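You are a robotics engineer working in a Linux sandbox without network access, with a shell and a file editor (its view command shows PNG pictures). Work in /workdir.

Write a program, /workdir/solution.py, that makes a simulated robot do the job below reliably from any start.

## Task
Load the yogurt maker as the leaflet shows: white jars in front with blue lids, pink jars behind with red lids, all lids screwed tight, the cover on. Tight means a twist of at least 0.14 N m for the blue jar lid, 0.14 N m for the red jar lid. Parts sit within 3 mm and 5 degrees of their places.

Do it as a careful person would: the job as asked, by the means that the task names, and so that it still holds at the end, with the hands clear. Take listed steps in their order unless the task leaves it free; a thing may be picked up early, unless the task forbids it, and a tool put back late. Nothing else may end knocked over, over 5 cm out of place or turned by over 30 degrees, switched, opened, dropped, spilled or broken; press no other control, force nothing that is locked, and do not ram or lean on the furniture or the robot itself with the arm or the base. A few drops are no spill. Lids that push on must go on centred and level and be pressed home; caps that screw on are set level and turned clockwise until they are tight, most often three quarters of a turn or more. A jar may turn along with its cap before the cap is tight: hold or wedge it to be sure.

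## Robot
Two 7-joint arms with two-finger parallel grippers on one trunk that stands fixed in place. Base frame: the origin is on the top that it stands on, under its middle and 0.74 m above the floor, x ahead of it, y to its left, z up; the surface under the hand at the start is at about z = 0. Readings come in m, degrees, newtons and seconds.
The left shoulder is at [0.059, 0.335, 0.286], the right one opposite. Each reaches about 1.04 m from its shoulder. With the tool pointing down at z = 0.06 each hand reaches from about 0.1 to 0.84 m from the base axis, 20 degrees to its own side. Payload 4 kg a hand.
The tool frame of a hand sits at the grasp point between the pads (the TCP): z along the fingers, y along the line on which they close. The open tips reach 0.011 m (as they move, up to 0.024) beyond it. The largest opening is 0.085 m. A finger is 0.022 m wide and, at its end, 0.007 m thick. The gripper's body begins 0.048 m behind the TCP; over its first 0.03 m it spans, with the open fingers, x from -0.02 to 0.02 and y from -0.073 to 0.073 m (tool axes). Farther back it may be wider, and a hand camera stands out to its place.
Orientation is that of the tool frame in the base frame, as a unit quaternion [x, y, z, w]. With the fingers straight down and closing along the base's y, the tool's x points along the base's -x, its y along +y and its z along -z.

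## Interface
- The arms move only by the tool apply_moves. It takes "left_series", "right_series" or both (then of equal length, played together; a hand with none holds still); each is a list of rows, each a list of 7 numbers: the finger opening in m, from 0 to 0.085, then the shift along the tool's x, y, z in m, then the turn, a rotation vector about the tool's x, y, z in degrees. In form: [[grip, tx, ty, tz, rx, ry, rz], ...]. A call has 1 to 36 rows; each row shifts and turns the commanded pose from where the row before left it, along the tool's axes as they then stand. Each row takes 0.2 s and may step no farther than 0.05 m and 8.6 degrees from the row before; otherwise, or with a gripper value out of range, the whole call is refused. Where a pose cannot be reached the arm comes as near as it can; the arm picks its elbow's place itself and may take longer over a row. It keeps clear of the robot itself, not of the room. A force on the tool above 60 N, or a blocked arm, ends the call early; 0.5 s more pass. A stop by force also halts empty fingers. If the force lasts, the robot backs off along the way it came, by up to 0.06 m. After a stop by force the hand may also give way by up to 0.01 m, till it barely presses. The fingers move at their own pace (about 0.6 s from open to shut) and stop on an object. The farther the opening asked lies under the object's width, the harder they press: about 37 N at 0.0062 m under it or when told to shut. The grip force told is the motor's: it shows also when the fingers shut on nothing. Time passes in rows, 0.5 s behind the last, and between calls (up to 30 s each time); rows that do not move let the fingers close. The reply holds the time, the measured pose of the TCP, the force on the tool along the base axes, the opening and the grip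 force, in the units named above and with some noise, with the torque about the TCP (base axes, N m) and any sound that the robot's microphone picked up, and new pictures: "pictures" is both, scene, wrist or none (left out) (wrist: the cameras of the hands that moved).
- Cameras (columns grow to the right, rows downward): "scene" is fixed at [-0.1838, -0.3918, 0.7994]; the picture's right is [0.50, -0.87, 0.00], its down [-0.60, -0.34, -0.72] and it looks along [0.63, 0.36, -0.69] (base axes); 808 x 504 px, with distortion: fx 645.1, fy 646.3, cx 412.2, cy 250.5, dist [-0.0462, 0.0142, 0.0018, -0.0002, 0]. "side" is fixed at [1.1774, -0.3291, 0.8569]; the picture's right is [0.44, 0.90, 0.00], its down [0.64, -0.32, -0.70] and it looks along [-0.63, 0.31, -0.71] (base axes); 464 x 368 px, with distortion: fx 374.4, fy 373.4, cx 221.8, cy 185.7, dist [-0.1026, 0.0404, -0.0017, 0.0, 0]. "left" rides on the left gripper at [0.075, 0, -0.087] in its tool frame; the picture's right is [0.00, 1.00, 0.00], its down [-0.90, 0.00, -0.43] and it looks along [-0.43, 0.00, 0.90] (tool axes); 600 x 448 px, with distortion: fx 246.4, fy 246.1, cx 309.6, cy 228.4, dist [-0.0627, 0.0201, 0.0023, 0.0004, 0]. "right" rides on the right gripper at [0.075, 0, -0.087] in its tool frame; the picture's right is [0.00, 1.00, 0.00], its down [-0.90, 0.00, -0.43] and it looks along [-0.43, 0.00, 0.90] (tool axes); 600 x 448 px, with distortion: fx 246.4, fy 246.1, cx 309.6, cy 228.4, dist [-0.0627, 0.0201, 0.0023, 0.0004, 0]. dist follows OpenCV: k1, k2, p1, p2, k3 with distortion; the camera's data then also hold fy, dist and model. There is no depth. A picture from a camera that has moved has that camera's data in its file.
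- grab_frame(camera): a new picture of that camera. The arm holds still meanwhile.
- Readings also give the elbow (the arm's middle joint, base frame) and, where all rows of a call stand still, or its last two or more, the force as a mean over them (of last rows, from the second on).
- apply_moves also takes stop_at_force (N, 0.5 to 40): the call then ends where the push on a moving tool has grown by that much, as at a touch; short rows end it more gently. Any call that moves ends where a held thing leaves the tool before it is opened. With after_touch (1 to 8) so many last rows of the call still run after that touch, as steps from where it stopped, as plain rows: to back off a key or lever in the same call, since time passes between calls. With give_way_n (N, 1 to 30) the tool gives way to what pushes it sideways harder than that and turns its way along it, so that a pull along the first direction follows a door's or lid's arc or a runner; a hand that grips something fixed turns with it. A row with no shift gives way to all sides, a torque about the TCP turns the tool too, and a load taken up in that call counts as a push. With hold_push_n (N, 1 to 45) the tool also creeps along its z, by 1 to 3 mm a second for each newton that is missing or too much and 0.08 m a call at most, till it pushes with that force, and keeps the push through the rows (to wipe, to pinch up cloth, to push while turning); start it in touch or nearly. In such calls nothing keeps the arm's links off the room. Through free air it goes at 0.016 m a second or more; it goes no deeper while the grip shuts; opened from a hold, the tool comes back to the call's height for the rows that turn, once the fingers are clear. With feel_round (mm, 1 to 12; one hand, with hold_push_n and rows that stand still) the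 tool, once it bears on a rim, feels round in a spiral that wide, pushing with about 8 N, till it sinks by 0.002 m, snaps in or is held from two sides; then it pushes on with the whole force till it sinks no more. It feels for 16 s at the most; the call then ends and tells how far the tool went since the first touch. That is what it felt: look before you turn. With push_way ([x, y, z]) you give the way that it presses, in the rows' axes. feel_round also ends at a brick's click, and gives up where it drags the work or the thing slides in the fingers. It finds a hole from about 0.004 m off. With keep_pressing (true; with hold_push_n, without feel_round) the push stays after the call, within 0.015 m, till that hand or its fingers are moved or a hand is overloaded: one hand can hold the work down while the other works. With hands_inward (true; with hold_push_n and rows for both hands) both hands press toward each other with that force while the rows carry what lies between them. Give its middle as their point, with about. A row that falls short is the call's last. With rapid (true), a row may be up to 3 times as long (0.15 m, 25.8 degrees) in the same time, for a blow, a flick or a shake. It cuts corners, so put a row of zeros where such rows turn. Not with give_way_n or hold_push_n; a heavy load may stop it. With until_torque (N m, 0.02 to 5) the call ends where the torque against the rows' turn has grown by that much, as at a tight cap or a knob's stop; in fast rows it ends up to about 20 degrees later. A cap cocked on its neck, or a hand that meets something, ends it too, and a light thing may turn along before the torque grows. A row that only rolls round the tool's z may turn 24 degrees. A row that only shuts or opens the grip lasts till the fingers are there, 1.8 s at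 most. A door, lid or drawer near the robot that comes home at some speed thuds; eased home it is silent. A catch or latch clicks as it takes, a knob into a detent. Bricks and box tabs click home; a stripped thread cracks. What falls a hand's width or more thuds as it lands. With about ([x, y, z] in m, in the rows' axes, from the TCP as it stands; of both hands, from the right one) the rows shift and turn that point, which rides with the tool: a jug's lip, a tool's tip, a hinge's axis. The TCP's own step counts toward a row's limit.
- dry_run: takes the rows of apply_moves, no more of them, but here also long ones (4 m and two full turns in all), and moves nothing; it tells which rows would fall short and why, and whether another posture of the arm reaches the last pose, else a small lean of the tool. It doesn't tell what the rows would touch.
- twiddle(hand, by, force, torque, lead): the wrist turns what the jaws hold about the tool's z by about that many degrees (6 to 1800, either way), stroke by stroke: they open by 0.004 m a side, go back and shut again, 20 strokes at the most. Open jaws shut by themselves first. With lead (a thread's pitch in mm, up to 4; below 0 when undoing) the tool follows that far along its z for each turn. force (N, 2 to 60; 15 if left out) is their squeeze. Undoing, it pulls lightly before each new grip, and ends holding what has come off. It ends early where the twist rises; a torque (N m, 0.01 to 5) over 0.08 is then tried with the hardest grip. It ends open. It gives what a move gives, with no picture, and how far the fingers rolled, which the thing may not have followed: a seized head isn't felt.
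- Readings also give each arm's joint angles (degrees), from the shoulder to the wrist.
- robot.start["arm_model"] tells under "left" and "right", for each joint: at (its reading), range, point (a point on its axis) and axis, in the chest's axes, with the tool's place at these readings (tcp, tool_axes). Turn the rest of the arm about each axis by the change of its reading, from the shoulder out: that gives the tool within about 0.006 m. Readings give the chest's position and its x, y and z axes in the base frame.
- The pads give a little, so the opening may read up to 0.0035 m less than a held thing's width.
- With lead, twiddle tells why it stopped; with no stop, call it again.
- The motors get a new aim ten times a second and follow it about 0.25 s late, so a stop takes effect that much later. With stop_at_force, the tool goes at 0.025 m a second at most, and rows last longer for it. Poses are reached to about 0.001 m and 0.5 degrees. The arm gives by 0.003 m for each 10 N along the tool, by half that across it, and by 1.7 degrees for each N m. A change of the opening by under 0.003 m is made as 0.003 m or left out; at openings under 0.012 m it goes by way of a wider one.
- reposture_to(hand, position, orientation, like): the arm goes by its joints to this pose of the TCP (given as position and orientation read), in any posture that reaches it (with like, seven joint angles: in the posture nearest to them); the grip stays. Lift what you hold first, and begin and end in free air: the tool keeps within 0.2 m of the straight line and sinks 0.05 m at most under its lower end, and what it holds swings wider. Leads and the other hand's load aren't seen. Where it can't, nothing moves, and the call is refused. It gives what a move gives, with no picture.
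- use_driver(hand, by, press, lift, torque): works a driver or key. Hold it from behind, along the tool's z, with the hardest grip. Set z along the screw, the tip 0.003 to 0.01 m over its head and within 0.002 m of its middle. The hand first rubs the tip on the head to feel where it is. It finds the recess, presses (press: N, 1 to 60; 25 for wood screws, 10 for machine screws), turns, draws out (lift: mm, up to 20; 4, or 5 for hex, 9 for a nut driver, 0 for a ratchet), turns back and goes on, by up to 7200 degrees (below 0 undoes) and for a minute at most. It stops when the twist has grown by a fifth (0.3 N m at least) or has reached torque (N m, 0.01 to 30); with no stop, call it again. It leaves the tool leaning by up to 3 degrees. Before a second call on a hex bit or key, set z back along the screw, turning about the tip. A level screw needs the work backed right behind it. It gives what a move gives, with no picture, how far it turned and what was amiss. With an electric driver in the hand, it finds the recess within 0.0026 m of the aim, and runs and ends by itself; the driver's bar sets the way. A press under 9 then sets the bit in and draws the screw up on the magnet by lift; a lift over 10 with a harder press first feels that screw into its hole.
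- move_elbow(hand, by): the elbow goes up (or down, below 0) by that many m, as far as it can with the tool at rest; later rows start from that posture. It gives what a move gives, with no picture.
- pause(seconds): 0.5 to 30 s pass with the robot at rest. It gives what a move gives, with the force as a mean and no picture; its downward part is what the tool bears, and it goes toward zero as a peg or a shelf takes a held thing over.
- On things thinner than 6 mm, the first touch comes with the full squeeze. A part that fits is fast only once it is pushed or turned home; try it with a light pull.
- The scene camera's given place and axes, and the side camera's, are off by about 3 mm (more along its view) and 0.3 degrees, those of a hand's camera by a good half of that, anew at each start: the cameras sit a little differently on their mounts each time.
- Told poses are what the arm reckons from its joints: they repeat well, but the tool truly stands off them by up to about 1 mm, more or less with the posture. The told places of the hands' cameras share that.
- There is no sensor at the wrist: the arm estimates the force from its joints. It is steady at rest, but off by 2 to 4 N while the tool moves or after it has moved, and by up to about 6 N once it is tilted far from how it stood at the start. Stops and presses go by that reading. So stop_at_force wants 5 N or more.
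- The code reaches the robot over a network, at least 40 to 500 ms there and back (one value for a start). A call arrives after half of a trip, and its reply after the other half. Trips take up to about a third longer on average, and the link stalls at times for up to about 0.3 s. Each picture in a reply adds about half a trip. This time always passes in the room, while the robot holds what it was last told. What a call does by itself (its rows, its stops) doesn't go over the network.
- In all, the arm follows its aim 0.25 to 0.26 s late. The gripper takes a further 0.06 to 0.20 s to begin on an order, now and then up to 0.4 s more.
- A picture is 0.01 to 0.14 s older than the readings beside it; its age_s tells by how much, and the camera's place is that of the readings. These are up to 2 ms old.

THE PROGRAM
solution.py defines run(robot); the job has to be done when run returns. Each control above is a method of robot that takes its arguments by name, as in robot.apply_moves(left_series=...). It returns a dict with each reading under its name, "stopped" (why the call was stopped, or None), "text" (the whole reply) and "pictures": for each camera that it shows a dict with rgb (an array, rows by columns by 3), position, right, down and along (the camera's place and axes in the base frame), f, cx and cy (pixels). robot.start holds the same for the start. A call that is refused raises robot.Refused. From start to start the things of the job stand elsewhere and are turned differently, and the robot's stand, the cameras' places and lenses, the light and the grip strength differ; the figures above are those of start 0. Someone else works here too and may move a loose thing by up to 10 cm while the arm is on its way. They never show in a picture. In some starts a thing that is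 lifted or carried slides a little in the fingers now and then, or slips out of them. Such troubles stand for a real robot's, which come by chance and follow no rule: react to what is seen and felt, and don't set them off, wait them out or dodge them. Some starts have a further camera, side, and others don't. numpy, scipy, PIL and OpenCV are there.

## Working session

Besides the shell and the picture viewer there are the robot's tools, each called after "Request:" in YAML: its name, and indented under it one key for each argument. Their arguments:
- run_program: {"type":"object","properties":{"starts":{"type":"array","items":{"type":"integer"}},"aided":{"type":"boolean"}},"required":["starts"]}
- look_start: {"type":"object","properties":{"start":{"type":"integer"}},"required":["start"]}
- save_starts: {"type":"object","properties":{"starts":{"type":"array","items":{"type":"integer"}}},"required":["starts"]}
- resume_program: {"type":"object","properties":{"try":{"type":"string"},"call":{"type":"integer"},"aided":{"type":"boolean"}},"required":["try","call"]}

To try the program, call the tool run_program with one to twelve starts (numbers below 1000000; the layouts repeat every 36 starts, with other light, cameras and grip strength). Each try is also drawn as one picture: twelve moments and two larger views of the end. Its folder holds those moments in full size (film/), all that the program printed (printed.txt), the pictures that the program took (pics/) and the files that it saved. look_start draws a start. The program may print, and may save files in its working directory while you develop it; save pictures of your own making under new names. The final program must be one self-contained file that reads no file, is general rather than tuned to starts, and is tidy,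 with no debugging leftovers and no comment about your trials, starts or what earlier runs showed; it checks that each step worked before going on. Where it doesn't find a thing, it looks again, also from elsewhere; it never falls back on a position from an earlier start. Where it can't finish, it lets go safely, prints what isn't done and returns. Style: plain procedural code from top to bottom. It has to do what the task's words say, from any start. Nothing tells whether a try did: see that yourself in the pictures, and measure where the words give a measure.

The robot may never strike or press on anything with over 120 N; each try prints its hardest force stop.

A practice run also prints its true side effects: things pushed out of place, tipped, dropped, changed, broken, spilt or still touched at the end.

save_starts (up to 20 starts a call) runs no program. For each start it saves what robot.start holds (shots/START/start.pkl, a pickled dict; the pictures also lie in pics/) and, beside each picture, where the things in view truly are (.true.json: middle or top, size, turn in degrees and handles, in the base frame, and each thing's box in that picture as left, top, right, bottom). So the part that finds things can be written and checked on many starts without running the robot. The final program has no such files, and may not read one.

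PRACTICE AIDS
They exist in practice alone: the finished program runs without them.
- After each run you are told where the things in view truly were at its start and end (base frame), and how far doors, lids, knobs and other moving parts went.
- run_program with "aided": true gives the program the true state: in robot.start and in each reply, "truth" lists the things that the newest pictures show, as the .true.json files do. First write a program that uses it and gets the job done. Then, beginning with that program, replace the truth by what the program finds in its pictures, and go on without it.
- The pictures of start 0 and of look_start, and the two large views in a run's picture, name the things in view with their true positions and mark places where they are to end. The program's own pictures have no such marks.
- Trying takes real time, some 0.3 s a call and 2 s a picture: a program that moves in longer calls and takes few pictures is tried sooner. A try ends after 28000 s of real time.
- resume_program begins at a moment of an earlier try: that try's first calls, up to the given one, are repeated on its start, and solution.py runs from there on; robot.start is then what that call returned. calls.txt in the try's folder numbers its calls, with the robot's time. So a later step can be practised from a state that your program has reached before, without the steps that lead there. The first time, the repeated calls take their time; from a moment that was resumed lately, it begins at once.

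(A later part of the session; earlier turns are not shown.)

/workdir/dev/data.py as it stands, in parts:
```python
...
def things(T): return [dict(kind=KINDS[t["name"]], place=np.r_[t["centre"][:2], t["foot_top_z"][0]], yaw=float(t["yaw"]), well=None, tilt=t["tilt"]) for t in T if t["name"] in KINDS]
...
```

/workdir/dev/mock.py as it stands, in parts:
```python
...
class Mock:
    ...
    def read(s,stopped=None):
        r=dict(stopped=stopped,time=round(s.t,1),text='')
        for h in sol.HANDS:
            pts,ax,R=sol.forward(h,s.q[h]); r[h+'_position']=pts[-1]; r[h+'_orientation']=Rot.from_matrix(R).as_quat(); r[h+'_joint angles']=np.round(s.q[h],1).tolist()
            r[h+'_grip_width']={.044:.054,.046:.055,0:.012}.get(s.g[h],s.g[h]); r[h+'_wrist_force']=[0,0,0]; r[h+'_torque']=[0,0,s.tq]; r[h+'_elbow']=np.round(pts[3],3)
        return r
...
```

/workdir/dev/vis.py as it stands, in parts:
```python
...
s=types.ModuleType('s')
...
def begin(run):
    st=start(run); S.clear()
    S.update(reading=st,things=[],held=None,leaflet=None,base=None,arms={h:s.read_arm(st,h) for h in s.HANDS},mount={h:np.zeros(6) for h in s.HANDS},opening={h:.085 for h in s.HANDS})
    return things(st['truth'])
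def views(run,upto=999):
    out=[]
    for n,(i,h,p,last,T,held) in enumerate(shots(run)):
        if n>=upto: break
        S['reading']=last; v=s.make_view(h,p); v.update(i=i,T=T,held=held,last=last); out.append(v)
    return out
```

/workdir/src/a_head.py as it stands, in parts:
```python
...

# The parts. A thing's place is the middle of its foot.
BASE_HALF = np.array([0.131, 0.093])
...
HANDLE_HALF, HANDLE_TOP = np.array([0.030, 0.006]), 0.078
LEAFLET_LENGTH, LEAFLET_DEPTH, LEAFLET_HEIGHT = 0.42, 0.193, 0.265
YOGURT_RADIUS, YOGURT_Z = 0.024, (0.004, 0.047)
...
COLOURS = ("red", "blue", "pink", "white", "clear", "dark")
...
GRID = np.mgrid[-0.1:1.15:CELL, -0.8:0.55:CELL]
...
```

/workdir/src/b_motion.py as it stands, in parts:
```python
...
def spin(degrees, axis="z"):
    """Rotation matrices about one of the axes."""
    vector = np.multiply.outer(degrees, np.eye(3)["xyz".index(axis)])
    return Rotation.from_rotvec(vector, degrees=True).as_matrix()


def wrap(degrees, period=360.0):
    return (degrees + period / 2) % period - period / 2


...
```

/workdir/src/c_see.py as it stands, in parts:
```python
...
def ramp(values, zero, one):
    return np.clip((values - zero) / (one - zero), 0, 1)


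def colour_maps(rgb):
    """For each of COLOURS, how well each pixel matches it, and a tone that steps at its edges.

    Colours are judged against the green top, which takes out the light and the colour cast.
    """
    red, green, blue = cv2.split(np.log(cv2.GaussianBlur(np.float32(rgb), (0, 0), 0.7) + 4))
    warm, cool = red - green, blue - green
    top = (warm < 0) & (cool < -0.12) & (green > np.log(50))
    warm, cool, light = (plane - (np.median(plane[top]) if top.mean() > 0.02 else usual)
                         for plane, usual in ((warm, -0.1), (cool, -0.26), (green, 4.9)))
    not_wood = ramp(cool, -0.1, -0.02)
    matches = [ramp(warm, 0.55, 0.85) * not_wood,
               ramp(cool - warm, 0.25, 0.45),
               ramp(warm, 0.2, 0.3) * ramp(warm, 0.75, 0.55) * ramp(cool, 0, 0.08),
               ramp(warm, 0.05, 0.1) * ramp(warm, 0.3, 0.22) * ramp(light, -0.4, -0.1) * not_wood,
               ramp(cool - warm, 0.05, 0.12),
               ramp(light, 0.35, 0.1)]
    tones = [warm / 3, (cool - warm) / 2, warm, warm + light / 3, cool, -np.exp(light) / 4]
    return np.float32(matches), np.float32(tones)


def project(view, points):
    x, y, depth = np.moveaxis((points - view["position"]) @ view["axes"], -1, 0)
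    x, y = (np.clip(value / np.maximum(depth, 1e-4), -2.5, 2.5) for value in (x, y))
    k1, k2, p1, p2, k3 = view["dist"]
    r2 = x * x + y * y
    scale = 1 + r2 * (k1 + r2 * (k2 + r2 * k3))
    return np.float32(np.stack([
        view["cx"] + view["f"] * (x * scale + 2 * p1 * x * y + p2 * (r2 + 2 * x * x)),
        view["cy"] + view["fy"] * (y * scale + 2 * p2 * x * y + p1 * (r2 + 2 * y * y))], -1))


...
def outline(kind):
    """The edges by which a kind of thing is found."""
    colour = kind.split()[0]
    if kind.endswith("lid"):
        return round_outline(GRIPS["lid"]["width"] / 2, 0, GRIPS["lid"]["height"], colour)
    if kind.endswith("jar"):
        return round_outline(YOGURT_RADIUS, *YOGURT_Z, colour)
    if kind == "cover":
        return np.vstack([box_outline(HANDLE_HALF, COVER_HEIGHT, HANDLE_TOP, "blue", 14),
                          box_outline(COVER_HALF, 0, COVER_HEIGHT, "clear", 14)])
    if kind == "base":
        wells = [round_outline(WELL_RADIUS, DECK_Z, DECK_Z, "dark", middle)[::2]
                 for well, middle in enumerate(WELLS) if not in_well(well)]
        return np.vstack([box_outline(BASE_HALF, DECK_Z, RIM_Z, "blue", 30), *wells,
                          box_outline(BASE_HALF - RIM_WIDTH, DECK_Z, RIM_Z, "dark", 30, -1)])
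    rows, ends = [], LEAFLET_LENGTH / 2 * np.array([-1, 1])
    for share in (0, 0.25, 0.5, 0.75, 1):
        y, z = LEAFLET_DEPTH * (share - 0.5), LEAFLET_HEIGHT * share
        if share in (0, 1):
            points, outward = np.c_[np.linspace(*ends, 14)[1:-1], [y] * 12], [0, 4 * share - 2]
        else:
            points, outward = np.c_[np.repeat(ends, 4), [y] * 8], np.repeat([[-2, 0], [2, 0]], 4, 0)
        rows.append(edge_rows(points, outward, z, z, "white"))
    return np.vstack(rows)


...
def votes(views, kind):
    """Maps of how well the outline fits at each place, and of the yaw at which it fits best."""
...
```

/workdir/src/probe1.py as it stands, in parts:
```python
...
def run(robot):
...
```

```bash
cd /workdir && cat src/d_job.py && cat src/log.py && cat dev/vis.py dev/data.py dev/t2.py dev/build.sh
```

```text
# ---------------------------------------------------------------- picking and putting

def grasp_poses(shape, place, headings, pitch):
    """Poses in which the fingers close on a thing that stands at the place."""
    grip, lean = GRIPS[shape], np.radians(pitch)
    rise = grip["tips"] + tip_reach(grip["width"]) * np.cos(lean) + 0.011 * abs(np.sin(lean))
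    positions = place + spin(headings) @ [-0.01 * np.sin(lean), 0, rise]
    return np.c_[positions, headings, np.full(len(headings), pitch)]


def best_heading(hand, shape, spot, pitch, opening, prisms):
    """The cost and the heading of the best grasp at a spot, which has a place and a yaw."""
    headings = spot["yaw"] + np.arange(0, 360, 180 if shape == "cover" else 7.5)
    poses = grasp_poses(shape, spot["place"], headings, pitch)
    above = poses + [0, 0, CARRY_Z - spot["place"][2], 0, 0]
    costs = pose_costs(hand, poses, opening, prisms) + pose_costs(hand, above, opening, prisms)
    return costs.min(), headings[costs.argmin()]


def resting_spot(well, z):
    """Where a part is to end: in a well or, with none, over the base's middle."""
    place = to_world(S["base"], [0, 0, z]) if well is None else well_place(well, z)
    return dict(place=place, yaw=S["base"]["yaw"])


def in_well(well):
    return [thing for thing in S["things"] if well is not None and thing["well"] == well]


def choose_grasp(thing, well, rest_z):
    """The cost, hand, heading and pitch that suit both taking the thing and setting it down."""
    shape, best = shape_of(thing), (np.inf, None, None, None)
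    for hand in HANDS:
        prisms = obstacles(hand, [thing, *in_well(well)], ahead=True)
        for pitch in PITCHES:
            cost = abs(pitch) / 10 + (pitch < 0) + (hand != S["working"])
            if cost < best[0]:
                taking, heading = best_heading(hand, shape, thing, pitch, GRIPS[shape]["open"], prisms)
                cost += taking
            if cost < best[0]:
                spot = resting_spot(well, rest_z)
                cost += best_heading(hand, shape, spot, pitch, GRIPS[shape]["free"], prisms)[0]
            if cost < best[0]:
                best = (cost, hand, heading, pitch)
    return best


def use_hand(hand):
    park(OTHER[hand])
    S["working"] = hand


def rise(hand, by):
    return straight(hand, pose_now(hand) + [0, 0, by, 0, 0], 0.02)


def holding(hand):
    """Whether the fingers still stand as wide as what they took."""
    width = GRIPS[shape_of(S["held"]["thing"])]["width"]
    return abs(S["reading"][hand + "_grip_width"] - width) < 0.005


def pick(hand, thing, heading, pitch):
    """Take the thing and lift it. Tells whether the hand has it."""
    shape = shape_of(thing)
    grip, aimed = GRIPS[shape], thing["place"].copy()
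    use_hand(hand)
    S["opening"][hand] = grip["open"]
    lift = [0, 0, CARRY_Z - aimed[2], 0, 0]
    if not travel(hand, grasp_poses(shape, aimed, [heading], pitch)[0] + lift):
        print("   no way to pick")
        return False
    look(hand)
    if np.linalg.norm(thing["place"] - aimed) > 0.012:
        return False
    if shape == "cover":
        heading += wrap(thing["yaw"] - heading, 180)
    pose = grasp_poses(shape, thing["place"], [heading], pitch)[0]
    over = pose + [0, 0, grip["height"] - grip["tips"] + 0.006, 0, 0]
    if straight(hand, over + [0, 0, 0.03, 0, 0]) and straight(hand, over, stop_at_force=9) and straight(hand, pose, 0.005, stop_at_force=9):
        if abs(set_opening(hand, grip["shut"]) - grip["width"]) < 0.004:
            position, axes = tool_frame(hand)
            offset = axes.T @ (thing["place"] - position) * [1, 0, 1]
            yaw = heading_of(axes) + wrap(thing["yaw"] - heading_of(axes), 180) * 0
            S["held"] = dict(hand=hand, thing=thing, offset=offset, axes=axes.T @ spin(yaw))
            if straight(hand, pose + lift, 0.015) and holding(hand):
                return True
    print("   pick failed", S["reading"]["stopped"], S["reading"][hand + "_grip_width"])
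    S["held"] = None
    set_opening(hand, grip["open"])
    straight(hand, pose + lift)
    look(hand)
    return False


def placing_pose(spot, heading, pitch):
    """The pose that brings the held thing's foot to the spot."""
    pose = np.r_[spot["place"], heading, pitch]
    if shape_of(S["held"]["thing"]) == "cover":
        turned = orientation(pose) @ S["held"]["axes"]
        pose[3] += wrap(spot["yaw"] - np.degrees(np.arctan2(turned[1, 0], turned[0, 0])), 180)
    pose[:3] -= orientation(pose) @ S["held"]["offset"]
    return pose


def put(hand, pitch, well, rest_z, entry_z):
    """Set the held thing down in its place and let go. Tells whether it sits there."""
    thing = S["held"]["thing"]
    shape = shape_of(thing)
    for _ in range(4):
        aimed = resting_spot(well, rest_z)
        prisms = obstacles(hand, in_well(well))
        cost, heading = best_heading(hand, shape, aimed, pitch, GRIPS[shape]["free"], prisms)
        hover = placing_pose(resting_spot(well, CARRY_Z), heading, pitch)
        if not travel(hand, hover) or not holding(hand):
            print("   no way to put", S["reading"]["stopped"], cost)
            break
        look(hand)
        if np.linalg.norm(resting_spot(well, rest_z)["place"] - aimed["place"]) > 0.012:
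            continue
        settle(hand, placing_pose(resting_spot(well, entry_z + 0.005), heading, pitch))
        below = placing_pose(resting_spot(well, rest_z - 0.006), heading, pitch)
        straight(hand, below, 0.004, stop_at_force=6)
        print("   put: foot %.4f" % thing["place"][2], bool(S["reading"]["stopped"]), S["reading"][hand + "_wrist_force"])
        if holding(hand) and thing["place"][2] < rest_z + 0.003:
            S["held"] = None
            thing.update(resting_spot(well, rest_z), well=well)
            set_opening(hand, GRIPS[shape]["free"])
            straight(hand, hover)
            look(hand)
            return True
        straight(hand, hover)
    raise Trouble("put failed")


def bring(kind, well, rest_z, entry_z):
    """Take a loose thing of this kind to its place."""
    for _ in range(6):
        loose = [thing for thing in S["things"] if thing["kind"] == kind and thing["well"] is None]
        grasps = [choose_grasp(thing, well, rest_z) for thing in loose]
        chosen = int(np.argmin([grasp[0] for grasp in grasps]))
        cost, hand, heading, pitch = grasps[chosen]
        print(kind, well, np.round(loose[chosen]["place"], 3), "cost %.1f" % cost, hand, heading, pitch, "t", S["reading"]["time"])
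        if hand is None:
            break
        if pick(hand, loose[chosen], heading, pitch) and put(hand, pitch, well, rest_z, entry_z):
            return loose[chosen]
    raise Trouble(f"no {kind} could be brought to its place")


# ---------------------------------------------------------------- screwing

PRESS_OPENING = 0.036


def roll_rows(degrees, step):
    """Rows that roll the tool; clockwise from above is positive."""
    count = max(1, int(np.ceil(abs(degrees) / step)))
    return np.tile([0, 0, 0, 0, 0, degrees / count], (count, 1))


def screwing_hand(pose):
    """The hand, and its pose with the last joint in mid range, for turning a lid."""
    choices = []
    for hand in HANDS:
        x, y, _ = wrist_offset(hand, pose)
        middle = np.r_[pose[:3], np.degrees(np.arctan2(y, x)), 0]
        prisms = obstacles(hand, ahead=True)
        cost = pose_costs(hand, middle[None], PRESS_OPENING, prisms)[0] + (hand != S["working"])
        choices.append((cost, hand, middle))
    return min(choices, key=lambda choice: choice[0])


def screw(lid):
    """Press the lid with the fingertips and turn it till it is down and tight."""
    tips = GRIPS["lid"]["height"] + tip_reach(PRESS_OPENING)
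    cost, hand, middle = screwing_hand(np.r_[well_place(lid["well"], LID_LOOSE_Z + tips + 0.008), 0, 0])
    print("   screw", hand, "cost %.1f" % cost, np.round(middle, 3))
    use_hand(hand)
    S["opening"][hand] = PRESS_OPENING
    if not travel(hand, middle):
        raise Trouble("no way to the lid")
    raise_elbow(hand, 8)
    for sweep in (150, 120, 90, 60):
        if all(way_is_clear(hand, spaced(np.array([middle, middle + [0, 0, 0, turn, 0]]), 0.04)) for turn in (sweep, -sweep)):
            break
    turned = total = 0
    for stroke in range(6):
        play(hand, roll_rows(-sweep - turned, 20))
        start = middle + [0, 0, 0, sweep, 0]
        settle(hand, start)
        straight(hand, start - [0, 0, 0.02, 0, 0], 0.004, stop_at_force=6)
        touch = pose_now(hand)[2] - tips
        rows = np.vstack([np.zeros((4, 6)), roll_rows(np.clip(510 - total, 90, 2 * sweep), 12)])
        play(hand, rows, hold_push_n=30, until_torque=0.6)
        r = S["reading"]
        twist = r[hand + "_torque"][2]
        pressed = pose_now(hand)
        turned = (start[3] - pressed[3] + 10) % 360 - 10 - sweep
        total += turned + sweep
        rise(hand, 0.025)
        twist -= S["reading"][hand + "_torque"][2]
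        print("   stroke touch %.4f" % touch, "pressed %.4f" % (pressed[2] - tips), "turned %.0f" % (turned + sweep), "twist %.3f" % twist,
              r[hand + "_wrist_force"], r[hand + "_torque"], r[hand + "_grip_width"], r["stopped"], r[hand + "_joint angles"], r[hand + "_elbow"])
        look(hand)
        print("      lid", np.round(lid["place"], 4), lid["yaw"], "jar", [(np.round(t["place"], 4), t["yaw"]) for t in in_well(lid["well"]) if t is not lid])
        if twist > 0.18 and stroke > 0:
            play(hand, roll_rows(-turned, 20))
            return
    raise Trouble("a lid doesn't get tight")


# ---------------------------------------------------------------- the job

def run(robot):
    S.clear()
    S.update(robot=robot, reading=robot.start, things=[], held=None, working=None, leaflet=None,
             arms={hand: read_arm(robot.start, hand) for hand in HANDS},
             opening={hand: 0.085 for hand in HANDS})
    try:
        survey()
        for row, jar, lid in ((BACK_ROW, "pink jar", "red lid"), (FRONT_ROW, "white jar", "blue lid")):
            wells = sorted(row, key=lambda well: -np.linalg.norm(well_place(well, 0)))
            for well in wells:
                bring(jar, well, WELL_FLOOR_Z, DECK_Z)
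            for well in wells:
                screw(bring(lid, well, LID_LOOSE_Z, WELL_FLOOR_Z + GRIPS["jar"]["height"]))
        bring("cover", None, DECK_Z, RIM_Z)
    except Trouble as trouble:
        print("Not done:", trouble)


# ---- development log
import pickle as _pickle
_run = run


class _Spy:
    def __init__(self, robot):
        self._robot, self.log, self.start, self.Refused = robot, [], robot.start, robot.Refused
        self.keep("start", {}, robot.start)

    def keep(self, name, k, r):
        slim = {a: b for a, b in r.items() if a not in ("pictures", "arm_model")}
        slim["cams"] = {c: {a: b for a, b in p.items() if a != "rgb"} for c, p in (r.get("pictures") or {}).items()}
        held = S.get("held")
        self.log.append(dict(name=name, args=k, reply=slim, held=held and dict(kind=held["thing"]["kind"], offset=held["offset"].copy(), axes=held["axes"].copy())))
        if r.get("stopped") and "as was asked" not in r["stopped"]:
            print("      [%d] STOP" % (len(self.log) - 1), r["stopped"][:200])
        for line in r.get("text", "").split("\n"):
            if any(w in line for w in ("out of reach", "sound", "thud", "crack", "click", "clear of")):
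                print("      [%d] TEXT" % (len(self.log) - 1), line[:200])

    def __getattr__(self, name):
        def call(**k):
            r = getattr(self._robot, name)(**k)
            self.keep(name, k, r)
            return r
        return call


def run(robot):
    spy = _Spy(robot)
    try:
        _run(spy)
    finally:
        _pickle.dump(dict(log=spy.log, arm_model=robot.start.get("arm_model")), open("log.pkl", "wb"))
import sys; sys.path.insert(0,'/workdir/dev')
from data import *
import types,time
s=types.ModuleType('s')
exec(compile(''.join(open('/workdir/src/'+f).read() for f in ['a_head.py','b_motion.py','c_see.py']+[f for f in ['c_survey.py'] if os.path.exists('/workdir/src/'+f)]),'all','exec'),s.__dict__)
S=s.S
np.set_printoptions(precision=2,suppress=True,linewidth=200)
def begin(run):
    st=start(run); S.clear()
    S.update(reading=st,things=[],held=None,leaflet=None,base=None,arms={h:s.read_arm(st,h) for h in s.HANDS},mount={h:np.zeros(6) for h in s.HANDS},opening={h:.085 for h in s.HANDS})
    return things(st['truth'])
def views(run,upto=999):
    out=[]
    for n,(i,h,p,last,T,held) in enumerate(shots(run)):
        if n>=upto: break
        S['reading']=last; v=s.make_view(h,p); v.update(i=i,T=T,held=held,last=last); out.append(v)
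    return out
import json,pickle,glob,os,numpy as np,cv2
KINDS = {"yogurt maker base": "base", "white yogurt jar": "white jar", "pink yogurt jar": "pink jar",
         "blue jar lid": "blue lid", "red jar lid": "red lid", "clear cover": "cover", "yogurt maker leaflet": "leaflet"}
def things(T): return [dict(kind=KINDS[t["name"]], place=np.r_[t["centre"][:2], t["foot_top_z"][0]], yaw=float(t["yaw"]), well=None, tilt=t["tilt"]) for t in T if t["name"] in KINDS]
def shots(run):
    """yield (index, hand, picture dict with rgb, last reading with poses, truth things, held)"""
    D=pickle.load(open(run+'/log.pkl','rb')); last=None
    files={h:sorted(glob.glob(f'{run}/pics/*_{h}.png')) for h in('left','right')}
    for i,e in enumerate(D['log']):
        r=e['reply']
        if 'left_position' in r: last=r
        for h in('right','left'):
            if h in r['cams'] and files[h]:
                f=files[h].pop(0); assert np.allclose(json.load(open(f[:-3]+'json'))['position'],r['cams'][h]['position'],atol=1e-3)
                yield i,h,dict(r['cams'][h],file=f,rgb=cv2.imread(f)[:,:,::-1].copy()),last,things(r.get('truth') or []),e['held']
def start(run):
    D=pickle.load(open(run+'/log.pkl','rb')); return dict(D['log'][0]['reply'],arm_model=D['arm_model'])
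from vis import *
import mont
run='runs/015_start29'; begin(run); V=views(run)
ims=[]
for v in [V[k] for k in (0,10,16,24,30,-2)]:
    im=v['rgb'].copy(); im[v['free']==0]=im[v['free']==0]//2+np.uint8([60,0,60]); ims.append(im)
cv2.imwrite('dev/a.png',np.vstack([np.hstack(ims[:3]),np.hstack(ims[3:])])[:,:,::-1])
for run in sorted(glob.glob('runs/020_*')+glob.glob('runs/015_*')):
    T=begin(run); V=views(run,8); t=time.time(); out=run[9:]
    for kind in ('leaflet','base','cover','red lid','blue lid','pink jar','white jar'):
        sc,yaw=s.votes(V,kind); own=[t for t in T if t['kind']==kind]; res=[]
        if kind not in('leaflet','base','cover'):
            for o in T:
                if o['kind'] in('base','leaflet','cover'):
                    half={'base':s.BASE_HALF,'cover':s.COVER_HALF,'leaflet':np.array([.21,.0965])}[o['kind']]
                    loc=(np.dstack(s.GRID)-o['place'][:2])@s.spin(o['yaw'])[:2,:2]; sc[(np.abs(loc)<half+.015).all(2)]=0
        for n in range(len(own)+1):
            i,j=np.unravel_index(sc.argmax(),sc.shape); p=s.GRID[:,i,j]; o=min(own,key=lambda t:np.linalg.norm(t['place'][:2]-p))
            res.append((sc[i,j],np.linalg.norm(o['place'][:2]-p)*1000,s.wrap(yaw[i,j]-o['yaw'],360 if kind=='leaflet' else 180)))
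            sc[np.hypot(s.GRID[0]-p[0],s.GRID[1]-p[1])<.05]=0
        res=np.array(res)
        out+=' | %s %.2f/%.2f e%.0f'%(kind[:1]+kind.split()[-1][:1],res[-2,0],res[-1,0],res[:-1,1].max())+(' y%.0f'%res[0,2] if len(own)==1 else '')
    print(out,'%.0fs'%(time.time()-t),flush=True)
#!/bin/bash
# build.sh truth|vision [debug]
cd /workdir
V=src/c_$1.py
cat src/a_head.py src/b_motion.py $V src/d_job.py > solution.py
if [ -n "$2" ]; then cat src/$2.py >> solution.py; fi
python3 -c "import ast;ast.parse(open('/workdir/solution.py').read())"
```

```bash
cd /workdir && cat dev/mock.py dev/mont.py dev/showlog.py dev/threads.py dev/t1.py; ls runs; ls runs/020_start1 runs/020_start1/pics; ls shots/0 shots/0/pics
```

```text
"""Kinematic stand-in for the robot: checks the planning on all layouts."""
import sys,pickle,time,io,contextlib,importlib.util; sys.path.insert(0,'/workdir/dev')
import numpy as np
from scipy.spatial.transform import Rotation as Rot
from survey import truth
spec=importlib.util.spec_from_file_location('sol',sys.argv[1]); sol=importlib.util.module_from_spec(spec); spec.loader.exec_module(sol)
class Mock:
    class Refused(Exception): pass
    def __init__(s,n):
        s.start=pickle.load(open(f'/workdir/shots/{n}/start.pkl','rb')); s.T=truth(n); s.start['truth']=s.T
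        s.q={h:np.array(s.start[h+'_joint angles']) for h in sol.HANDS}; s.g={h:.085 for h in sol.HANDS}; s.t=0; s.tq=0; s.calls=0; s.pics=0; s.rep=0; s.maxey=0; s.roll=0
    def read(s,stopped=None):
        r=dict(stopped=stopped,time=round(s.t,1),text='')
        for h in sol.HANDS:
            pts,ax,R=sol.forward(h,s.q[h]); r[h+'_position']=pts[-1]; r[h+'_orientation']=Rot.from_matrix(R).as_quat(); r[h+'_joint angles']=np.round(s.q[h],1).tolist()
            r[h+'_grip_width']={.044:.054,.046:.055,0:.012}.get(s.g[h],s.g[h]); r[h+'_wrist_force']=[0,0,0]; r[h+'_torque']=[0,0,s.tq]; r[h+'_elbow']=np.round(pts[3],3)
        return r
    def apply_moves(s,left_series=None,right_series=None,**k):
        s.calls+=1; s.tq=0
        for h,rows in(('left',left_series),('right',right_series)):
            if not rows: continue
            assert 1<=len(rows)<=36
            pts,ax,R=sol.forward(h,s.q[h]); p=pts[-1]
            for row in rows:
                row=np.array(row); s.g[h]=row[0]
                assert np.linalg.norm(row[1:4])<=.05 and (np.linalg.norm(row[4:])<=8.6 or (not row[1:6].any() and abs(row[6])<=24)),row
                n=3 if abs(row[6])>9 else 1
                for _ in range(n):
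                    p=p+R@row[1:4]/n; R=R@Rot.from_rotvec(row[4:]/n,degrees=True).as_matrix()
                    pose=np.r_[p,sol.heading_of(R),np.degrees(np.arctan2(R[2,0],-R[2,2]))]
                    s.q[h]=sol.track(h,s.q[h],pose[None])[0]
                pts=sol.forward(h,s.q[h])[0]
                if h=='left': s.maxey=max(s.maxey,pts[3,1]*(s.t>10))
                if sol.joint_room(h,s.q[h])<0 or np.linalg.norm(pts[-1]-p)>.003: print('!!! LIMIT',h,np.round(s.q[h]),np.round(p,3))
                s.t+=max(.2,np.linalg.norm(row[1:4])/.025*('stop_at_force' in k))
                if 'hold_push_n' in k: s.roll+=row[6]
        if 'hold_push_n' in k and s.roll>450: s.tq=.25; s.roll=0
        s.t+=.8; return s.read()
    def reposture_to(s,hand,position,orientation,like):
        R=Rot.from_quat(orientation).as_matrix(); pose=np.r_[position,sol.heading_of(R),np.degrees(np.arctan2(R[2,0],-R[2,2]))]
        s.q[hand]=sol.track(hand,np.array(like),np.array([pose,pose]))[-1]; s.t+=2; s.rep+=1; s.calls+=1; return s.read()
    def grab_frame(s,camera): s.pics+=1; return dict(truth=[])
_travel=sol.travel
def travel(hand,goal):
    ok=_travel(hand,goal)
    if not ok:
        S=sol.S
        print('WHY',hand,'from',np.round(sol.pose_now(hand),3),np.round(sol.joints_now(hand)),'to',np.round(goal,3),np.round(sol.elbow_up(hand,goal)),file=sys.stderr)
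        for k,w in enumerate(sol.ways(hand,goal)):
            if k not in (0,1,2,8,10,16): continue
            q=np.vstack([sol.joints_now(hand),sol.track(hand,sol.joints_now(hand),w)]); room=sol.joint_room(hand,q); ob=sol.obstacles(hand)
            near=sol.gaps(hand,q,np.vstack([sol.pose_now(hand),w]),S['opening'][hand],ob); bad=near-np.minimum(.004,near[0]-.002); i,j=np.unravel_index(bad.argmin(),bad.shape)
            out=sol.forward(hand,q)[0][:,[1,3,5],1]*np.sign(S['arms'][hand]['shoulder'][1]); eo=out[:,1]-out[:,[0,2]].max(1)
            print('   ',k,'reach %.3f'%np.linalg.norm(sol.wrist_offset(hand,w),axis=1).max(),'room %.0f@%d/%d'%(room.min(),room.argmin(),len(w)),np.round(q[room.argmin()]),'end',np.round(q[-1]),'eo %.3f'%eo.max(),'gap %.3f@%d ob%d'%(near[i,j],i,j),np.round(ob[j,:3],2),file=sys.stderr)
    return ok
sol.travel=travel
starts=[int(a) for a in sys.argv[2:]] or range(36)
for n in starts:
    m=Mock(n); t=time.time(); out=io.StringIO()
    with contextlib.redirect_stdout(out): sol.run(m)
    o=out.getvalue()
    if len(starts)==1: print(o)
    plans=[l.split('cost')[1].split()[:4] for l in o.split('\n') if 'cost' in l and not l.startswith(' ')]
    print(n,'cpu %.0f sim %.0f calls %d pics %d rep %d ey %.2f'%(time.time()-t,m.t,m.calls,m.pics,m.rep,m.maxey),' '.join(f'{p[1][0]}{p[3]}:{p[0]}' for p in plans),[l for l in o.split('\n') if 'Not done' in l or '!!!' in l or 'no way' in l][:3],flush=True)
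import sys,glob,cv2,numpy as np
def mont(files,out,cols=4,scale=1.0,crop=None):
    ims=[]
    for f in files:
        im=cv2.imread(f)
        if crop: im=im[crop[1]:crop[3],crop[0]:crop[2]]
        im=cv2.resize(im,None,fx=scale,fy=scale,interpolation=cv2.INTER_CUBIC if scale>1 else cv2.INTER_AREA)
        cv2.putText(im,f.split('/')[-1][:-4],(3,16),0,.55,(0,255,255),2); ims.append(im)
    H=max(i.shape[0] for i in ims);W=max(i.shape[1] for i in ims)
    ims=[cv2.copyMakeBorder(i,0,H-i.shape[0],0,W-i.shape[1],0) for i in ims]
    while len(ims)%cols: ims.append(ims[0]*0)
    cv2.imwrite(out,np.vstack([np.hstack(ims[i:i+cols]) for i in range(0,len(ims),cols)]))
if __name__=='__main__':
    cols=int(sys.argv[1]);scale=float(sys.argv[2]); crop=None if sys.argv[3]=='-' else eval(sys.argv[3])
    mont(sys.argv[4:],'/workdir/dev/a.png',cols,scale,crop)
import sys,pickle,numpy as np
from scipy.spatial.transform import Rotation as Rot
L=pickle.load(open(sys.argv[1]+'/log.pkl','rb'))['log']
a,b=int(sys.argv[2]),int(sys.argv[3]); watch=sys.argv[4] if len(sys.argv)>4 else None
for i in range(a,min(b+1,len(L))):
    e=L[i]; r=e['reply']; k=e['args']
    h='left' if 'left_series' in k else 'right' if 'right_series' in k else k.get('hand') or k.get('camera')
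    s=f"{i} {e['name'][:6]} {h}"
    if h and h+'_position' in r:
        R=Rot.from_quat(r[h+'_orientation']).as_matrix()
        rows=k.get(h+'_series',[[0]])
        s+=f" n{len(rows)} g{rows[0][0]} t{r['time']:.1f} p{np.round(r[h+'_position'],4).tolist()} h{np.degrees(np.arctan2(R[0,1],-R[1,1])):.1f} pi{np.degrees(np.arctan2(R[2,0],-R[2,2])):.1f} ro{np.degrees(np.arcsin(R[2,1])):.1f} F{r[h+'_wrist_force']} T{r[h+'_torque']} w{r[h+'_grip_width']} {({a:b for a,b in k.items() if 'series' not in a and a not in('position','orientation','like','hand')}) or ''} {(r['stopped'] or '')[:70]}"
    if watch and r.get('truth') and r['cams']:
        s+=' '+str([(t['centre'],t['yaw'],t['tilt']) for t in r['truth'] if watch in t['name']])
    print(s)
import sys,pickle,numpy as np
for run in sys.argv[1:]:
    L=pickle.load(open(run+'/log.pkl','rb'))['log']
    hist={}
    for i,e in enumerate(L):
        r=e['reply']
        if not r['cams'] or not r.get('truth'): continue
        T=r['truth']; base=[t for t in T if 'base' in t['name']]
        for l in T:
            if 'lid' in l['name'] and 0.07<l['foot_top_z'][0]<0.08:
                j=[t for t in T if t['name'].endswith('jar') and np.hypot(*(np.array(t['centre'])-l['centre'])[:2])<.006]
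                if not j or not base: continue
                a=np.radians(base[0]['yaw']); d=np.array(l['centre'][:2])-base[0]['centre'][:2]
                key=(round((d[0]*np.cos(a)+d[1]*np.sin(a))/.076),int(np.sign(-d[0]*np.sin(a)+d[1]*np.cos(a))))
                hist.setdefault(key,[]).append((i,(j[0]['yaw']-l['yaw'])%360,l['foot_top_z'][0]))
    for k,h in hist.items():
        out=[]
        for i,a,z in h:
            d=(a-h[0][1]+20)%360-20
            if z<.0732 and d<200: d+=360
            if not out or out[-1]!=(d,z): out.append((d,z))
        print(run[5:],k,out)
from vis import *
KS=(0,.5,.7,.85)
acc={}; prof={}
for run in sorted(glob.glob('runs/020_*')+glob.glob('runs/015_*')):
    T=begin(run)
    for v in views(run,15):
        x=cv2.GaussianBlur(v['rgb'].astype(np.float32),(0,0),.7); P0=np.log(x+4)
        tab=(P0[...,0]<P0[...,1])&(P0[...,2]-P0[...,1]<-.12)&(x[...,1]>50)
        F=[]
        for k in KS:
            L=np.log((x+4)/(1-k*x/255)); f=np.dstack([L[...,0]-L[...,1],L[...,2]-L[...,1],L[...,1]]); F.append(f-np.median(f[tab],0))
        def add(n,P):
            uv=s.project(v,P)
            if 5<uv[0]<595 and 5<uv[1]<255:
                a,b=uv.round().astype(int); acc.setdefault(n,[]).append([f[b,a] for f in F])
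        for t in v['T']:
            k=t['kind']; P=t['place']; d=v['position']-P; d[2]=0; d/=np.linalg.norm(d)
            if 'lid' in k: add(k,P+[0,0,.014]); add('table',P+d*.04)
            if 'jar' in k: add(k,P+[0,0,.047]); add(k+' side',P+d*.02+[0,0,.02])
            if k=='base': add('deck',P+[0,0,.048]); add('rim',s.to_world(t,[0,.09,.054]))
            if k=='cover': add('cover',s.to_world(t,[.08,0,.056]))
        L=[t for t in T if t['kind']=='leaflet'][0]
        loc=(v['position']-L['place'])@s.spin(L['yaw'])
        ys=np.arange(-.13,.13,.002); w=v['matches'][3]+v['matches'][2]
        for name,z in(('top',.265),('foot',0)):
            uv=s.project(v,s.to_world(L,np.stack(np.broadcast_arrays(np.array([-.2,-.19,0,.19,.2])[:,None],ys[None],z),-1)))
            fr=s.sample(v['free'],uv); g=s.sample(F[2][...,2].copy(),uv)
            prof.setdefault((name,loc[1]>-.05),[]).append(np.nan_to_num(np.where(fr[:,1:]*fr[:,:-1]>.9,np.diff(g,axis=1),0)).sum(0))
for i,k in enumerate(KS):
    print('k',k)
    for n in('table','white jar','white jar side','deck','pink jar','pink jar side','cover','rim','red lid','blue lid'):
        q=np.percentile(np.array(acc[n])[:,i],[3,15,50,85,97],axis=0); print('  %-14s'%n,'a',q[:,0],'b',q[:,1],'l',q[:,2])
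for k,p in prof.items():
    p=np.sum(p,0); print(k,'rise',ys[p.argmax()]+.001,'%.0f'%p.max(),'fall',ys[p.argmin()]+.001,'%.0f'%p.min())
002_start1
004_start35
005_start0
006_start0
007_start0
008_start0
009_start0
010_start0
011_start0
012_start0
014_start0
015_start2
015_start29
015_start35
015_start8
016_start0
017_start29
018_start29
019_start29
020_start1
020_start10
020_start14
020_start17
020_start20
020_start23
020_start26
020_start30
020_start32
020_start4
020_start7
020_start71
runs/020_start1:
calls.txt
film
film.png
log.pkl
pics
printed.txt
solution.py

runs/020_start1/pics:
000_left.json
000_left.png
000_right.json
000_right.png
000_scene.json
000_scene.png
000_side.json
000_side.png
006_right.json
006_right.png
008_right.json
008_right.png
011_right.json
011_right.png
015_left.json
015_left.png
018_left.json
018_left.png
020_left.json
020_left.png
023_left.json
023_left.png
025_left.json
025_left.png
029_left.json
029_left.png
035_right.json
035_right.png
039_right.json
039_right.png
042_right.json
042_right.png
048_left.json
048_left.png
shots/0:
pics
start.pkl

shots/0/pics:
000_left.json
000_left.png
000_left.true.json
000_right.json
000_right.png
000_right.true.json
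000_scene.json
000_scene.png
000_scene.true.json
000_side.json
000_side.png
000_side.true.json
```

View /workdir/start0/pics/000_scene.png

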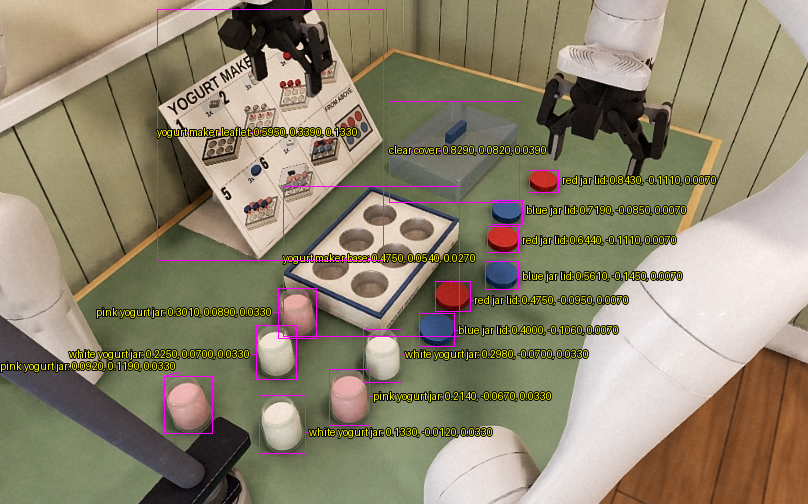

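```bash
cd /workdir && python3 dev/mont.py 4 0.8 - $(ls runs/020_start71/pics/*_left.png runs/020_start71/pics/*_right.png | sort)
```

```text
(no output)
```

View /workdir/dev/a.png

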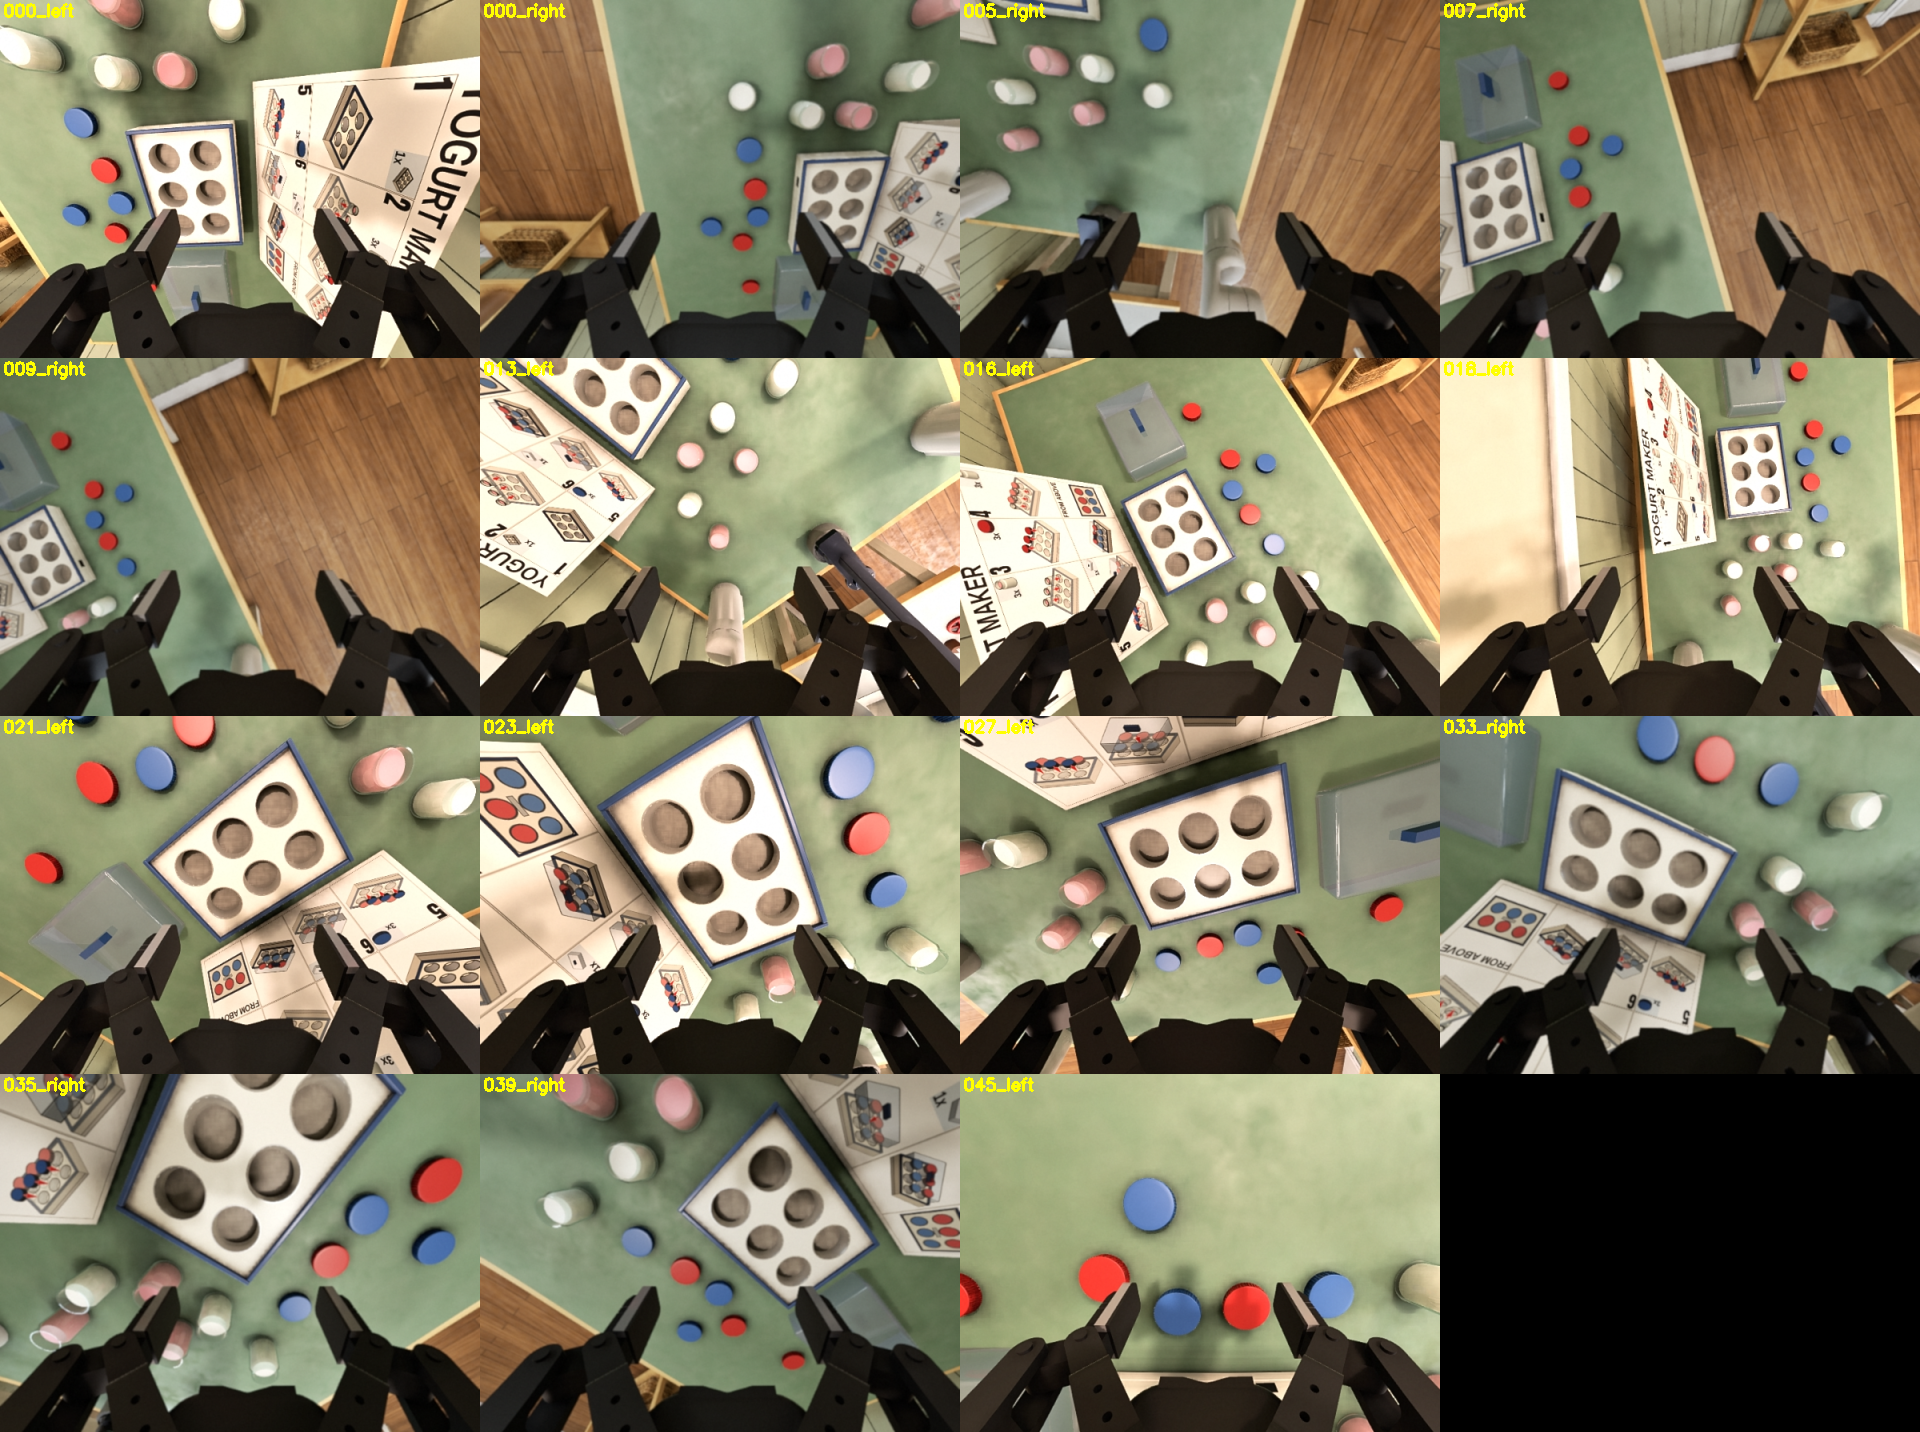

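```bash
cd /workdir && python3 - <<'E'
import re
p='src/c_see.py'; t=open(p).read()
a=t.index('def colour_maps'); b=t.index('def project')
t=t[:a]+'''def colour_maps(rgb):
    """For each of COLOURS, how well each pixel matches it, and a tone that steps at its edges.

    Colours are judged against the green top, which takes out the light and the colour cast.
    """
    smooth = cv2.GaussianBlur(np.float32(rgb), (0, 0), 0.7)
    red, green, blue = cv2.split(np.log((smooth + 4) / (1 - 0.7 * smooth / 255)))
    warm, cool = red - green, blue - green
    top = (warm < 0) & (cool < -0.15) & (smooth[..., 1] > 50)
    warm, cool, light = (plane - (np.median(plane[top]) if top.mean() > 0.02 else usual)
                         for plane, usual in ((warm, -0.15), (cool, -0.38), (green, 5.4)))
    not_wood = ramp(cool, -0.14, -0.04)
    pale = np.maximum(ramp(warm, 0.07, 0.13) * ramp(light, -0.5, -0.2), ramp(light, 0.5, 0.8))
    matches = [ramp(warm, 0.8, 1.1) * not_wood,
               ramp(cool - warm, 0.33, 0.53),
               ramp(warm, 0.3, 0.42) * ramp(warm, 1.15, 0.9) * ramp(cool, 0.02, 0.11),
               pale * ramp(warm, 0.46, 0.35) * not_wood,
               ramp(cool - warm, 0.06, 0.14) * ramp(light, 0.6, 0.35),
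               ramp(light, 0.5, 0.2)]
    tones = [warm / 4, (cool - warm) / 2, warm, warm + light / 4, cool, -np.exp(light) / 6]
    return np.float32(matches), np.float32(tones)


'''+t[b:]
t=t.replace("y, z = LEAFLET_DEPTH * (share - 0.5), LEAFLET_HEIGHT * share","y, z = LEAFLET_LEAN * share, LEAFLET_HEIGHT * share")
open(p,'w').write(t)
p='src/a_head.py'; t=open(p).read()
t=t.replace("LEAFLET_LENGTH, LEAFLET_DEPTH, LEAFLET_HEIGHT = 0.42, 0.193, 0.265","LEAFLET_LENGTH, LEAFLET_HEIGHT, LEAFLET_LEAN = 0.42, 0.265, 0.151")
t=t.replace("# The parts. A thing's place is the middle of its foot.","# The parts. A thing's place is the middle of its foot; the leaflet's is on its lower edge.")
open(p,'w').write(t)
p='dev/data.py'; t=open(p).read()
t=t.replace('def things(T): return [','def things(T):\n    out=_things(T)\n    for t in out:\n        if t["kind"]=="leaflet":\n            a=np.radians(t["yaw"]); t["place"]=t["place"]-.096*np.array([-np.sin(a),np.cos(a),0])\n    return out\ndef _things(T): return [')
open(p,'w').write(t)
E
cat > dev/t2.py <<'E'
from vis import *
from multiprocessing import Pool
cv2.setNumThreads(1)
def one(run):
    T=begin(run); V=views(run,8); t=time.time(); out=run[9:]
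    for kind in ('leaflet','base','cover','red lid','blue lid','pink jar','white jar'):
        sc,yaw=s.votes(V,kind); own=[t for t in T if t['kind']==kind]; res=[]
        if kind not in('leaflet','base','cover'):
            for o in T:
                if o['kind'] in('base','leaflet','cover'):
                    half={'base':s.BASE_HALF,'cover':s.COVER_HALF,'leaflet':np.array([.21,.3])}[o['kind']]
                    loc=(np.dstack(s.GRID)-o['place'][:2])@s.spin(o['yaw'])[:2,:2]-[0,.3*(o['kind']=='leaflet')]; sc[(np.abs(loc)<half+.015).all(2)]=0
        for n in range(len(own)+1):
            i,j=np.unravel_index(sc.argmax(),sc.shape); p=s.GRID[:,i,j]; o=min(own,key=lambda t:np.linalg.norm(t['place'][:2]-p))
            res.append((sc[i,j],np.linalg.norm(o['place'][:2]-p)*1000,s.wrap(yaw[i,j]-o['yaw'],360 if kind=='leaflet' else 180)))
            sc[np.hypot(s.GRID[0]-p[0],s.GRID[1]-p[1])<.05]=0
        res=np.array(res)
        out+=' | %s %.2f/%.2f e%.0f'%(kind[:1]+kind.split()[-1][:1],res[-2,0],res[-1,0],res[:-1,1].max())+(' y%.0f'%res[0,2] if len(own)==1 else '')
        if kind=='white jar': out+=str(p)
    return out
for o in Pool(2).imap(one,sorted(glob.glob('runs/020_*')+glob.glob('runs/015_*'))): print(o)
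E
OMP_NUM_THREADS=1 python3 dev/t2.py
```

```text
start2 | ll 0.80/0.46 e7 y1 | bb 0.67/0.33 e1 y1 | cc 0.70/0.23 e4 y0 | rl 0.77/0.10 e2 | bl 0.82/0.07 e3 | pj 0.71/0.32 e3 | wj 0.63/0.44 e4[0.37 0.53]
start29 | ll 0.79/0.43 e1 y0 | bb 0.72/0.37 e1 y1 | cc 0.89/0.33 e2 y0 | rl 0.76/0.04 e3 | bl 0.89/0.18 e3 | pj 0.78/0.41 e2 | wj 0.64/0.45 e4[-0.08 -0.41]
start35 | ll 0.73/0.48 e4 y0 | bb 0.67/0.39 e2 y0 | cc 0.57/0.24 e3 y0 | rl 0.75/0.08 e3 | bl 0.78/0.15 e4 | pj 0.63/0.20 e4 | wj 0.68/0.46 e3[-0.08  0.22]
start8 | ll 0.92/0.48 e6 y1 | bb 0.73/0.36 e2 y1 | cc 0.57/0.22 e6 y0 | rl 0.82/0.07 e4 | bl 0.77/0.35 e4 | pj 0.79/0.32 e2 | wj 0.74/0.47 e2[-0.08  0.31]
start1 | ll 0.84/0.45 e8 y0 | bb 0.75/0.37 e1 y-1 | cc 0.56/0.22 e4 y0 | rl 0.72/0.07 e6 | bl 0.76/0.10 e5 | pj 0.69/0.23 e2 | wj 0.67/0.47 e3[ 0.97 -0.78]
start10 | ll 0.85/0.45 e6 y-1 | bb 0.73/0.41 e1 y1 | cc 0.62/0.24 e5 y1 | rl 0.72/0.06 e3 | bl 0.75/0.15 e4 | pj 0.65/0.37 e4 | wj 0.56/0.45 e6[-0.08 -0.41]
start14 | ll 0.79/0.47 e3 y-1 | bb 0.77/0.37 e1 y-1 | cc 0.65/0.24 e1 y1 | rl 0.86/0.10 e4 | bl 0.92/0.09 e2 | pj 0.66/0.27 e2 | wj 0.63/0.44 e5[-0.08 -0.41]
start17 | ll 0.65/0.43 e3 y1 | bb 0.66/0.33 e2 y1 | cc 0.80/0.32 e1 y-1 | rl 0.69/0.03 e4 | bl 0.82/0.25 e5 | pj 0.71/0.34 e5 | wj 0.76/0.45 e4[-0.08 -0.41]
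start20 | ll 0.76/0.47 e3 y0 | bb 0.80/0.41 e2 y1 | cc 0.59/0.24 e3 y1 | rl 0.87/0.09 e4 | bl 0.82/0.23 e4 | pj 0.72/0.32 e4 | wj 0.66/0.44 e3[-0.08 -0.41]
start23 | ll 0.83/0.45 e4 y0 | bb 0.60/0.30 e2 y0 | cc 0.61/0.22 e1 y0 | rl 0.77/0.11 e3 | bl 0.81/0.08 e3 | pj 0.71/0.24 e1 | wj 0.57/0.51 e1[0.37 0.53]
start26 | ll 0.92/0.45 e5 y-1 | bb 0.79/0.43 e2 y1 | cc 0.60/0.26 e0 y-2 | rl 0.82/0.07 e1 | bl 0.80/0.27 e2 | pj 0.74/0.54 e5 | wj 0.68/0.48 e3[ 0.97 -0.78]
start30 | ll 0.71/0.39 e3 y1 | bb 0.78/0.39 e2 y0 | cc 0.78/0.38 e1 y-1 | rl 0.82/0.05 e5 | bl 0.81/0.08 e6 | pj 0.74/0.33 e1 | wj 0.69/0.49 e3[ 0.98 -0.78]
start32 | ll 0.74/0.48 e2 y-2 | bb 0.80/0.40 e2 y0 | cc 0.81/0.29 e4 y0 | rl 0.79/0.07 e4 | bl 0.78/0.14 e4 | pj 0.72/0.26 e2 | wj 0.74/0.49 e2[-0.03  0.43]
start4 | ll 0.87/0.48 e4 y-2 | bb 0.57/0.35 e1 y-1 | cc 0.63/0.27 e1 y0 | rl 0.77/0.16 e4 | bl 0.80/0.09 e2 | pj 0.67/0.24 e2 | wj 0.54/0.45 e10[-0.08 -0.41]
start7 | ll 0.88/0.46 e5 y0 | bb 0.70/0.37 e2 y-1 | cc 0.60/0.27 e6 y1 | rl 0.81/0.08 e4 | bl 0.78/0.22 e4 | pj 0.67/0.39 e3 | wj 0.63/0.46 e3[-0.08 -0.41]
start71 | ll 0.74/0.45 e6 y0 | bb 0.73/0.39 e2 y0 | cc 0.61/0.25 e2 y0 | rl 0.78/0.13 e4 | bl 0.77/0.32 e3 | pj 0.61/0.33 e3 | wj 0.65/0.45 e4[-0.08 -0.41]
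```

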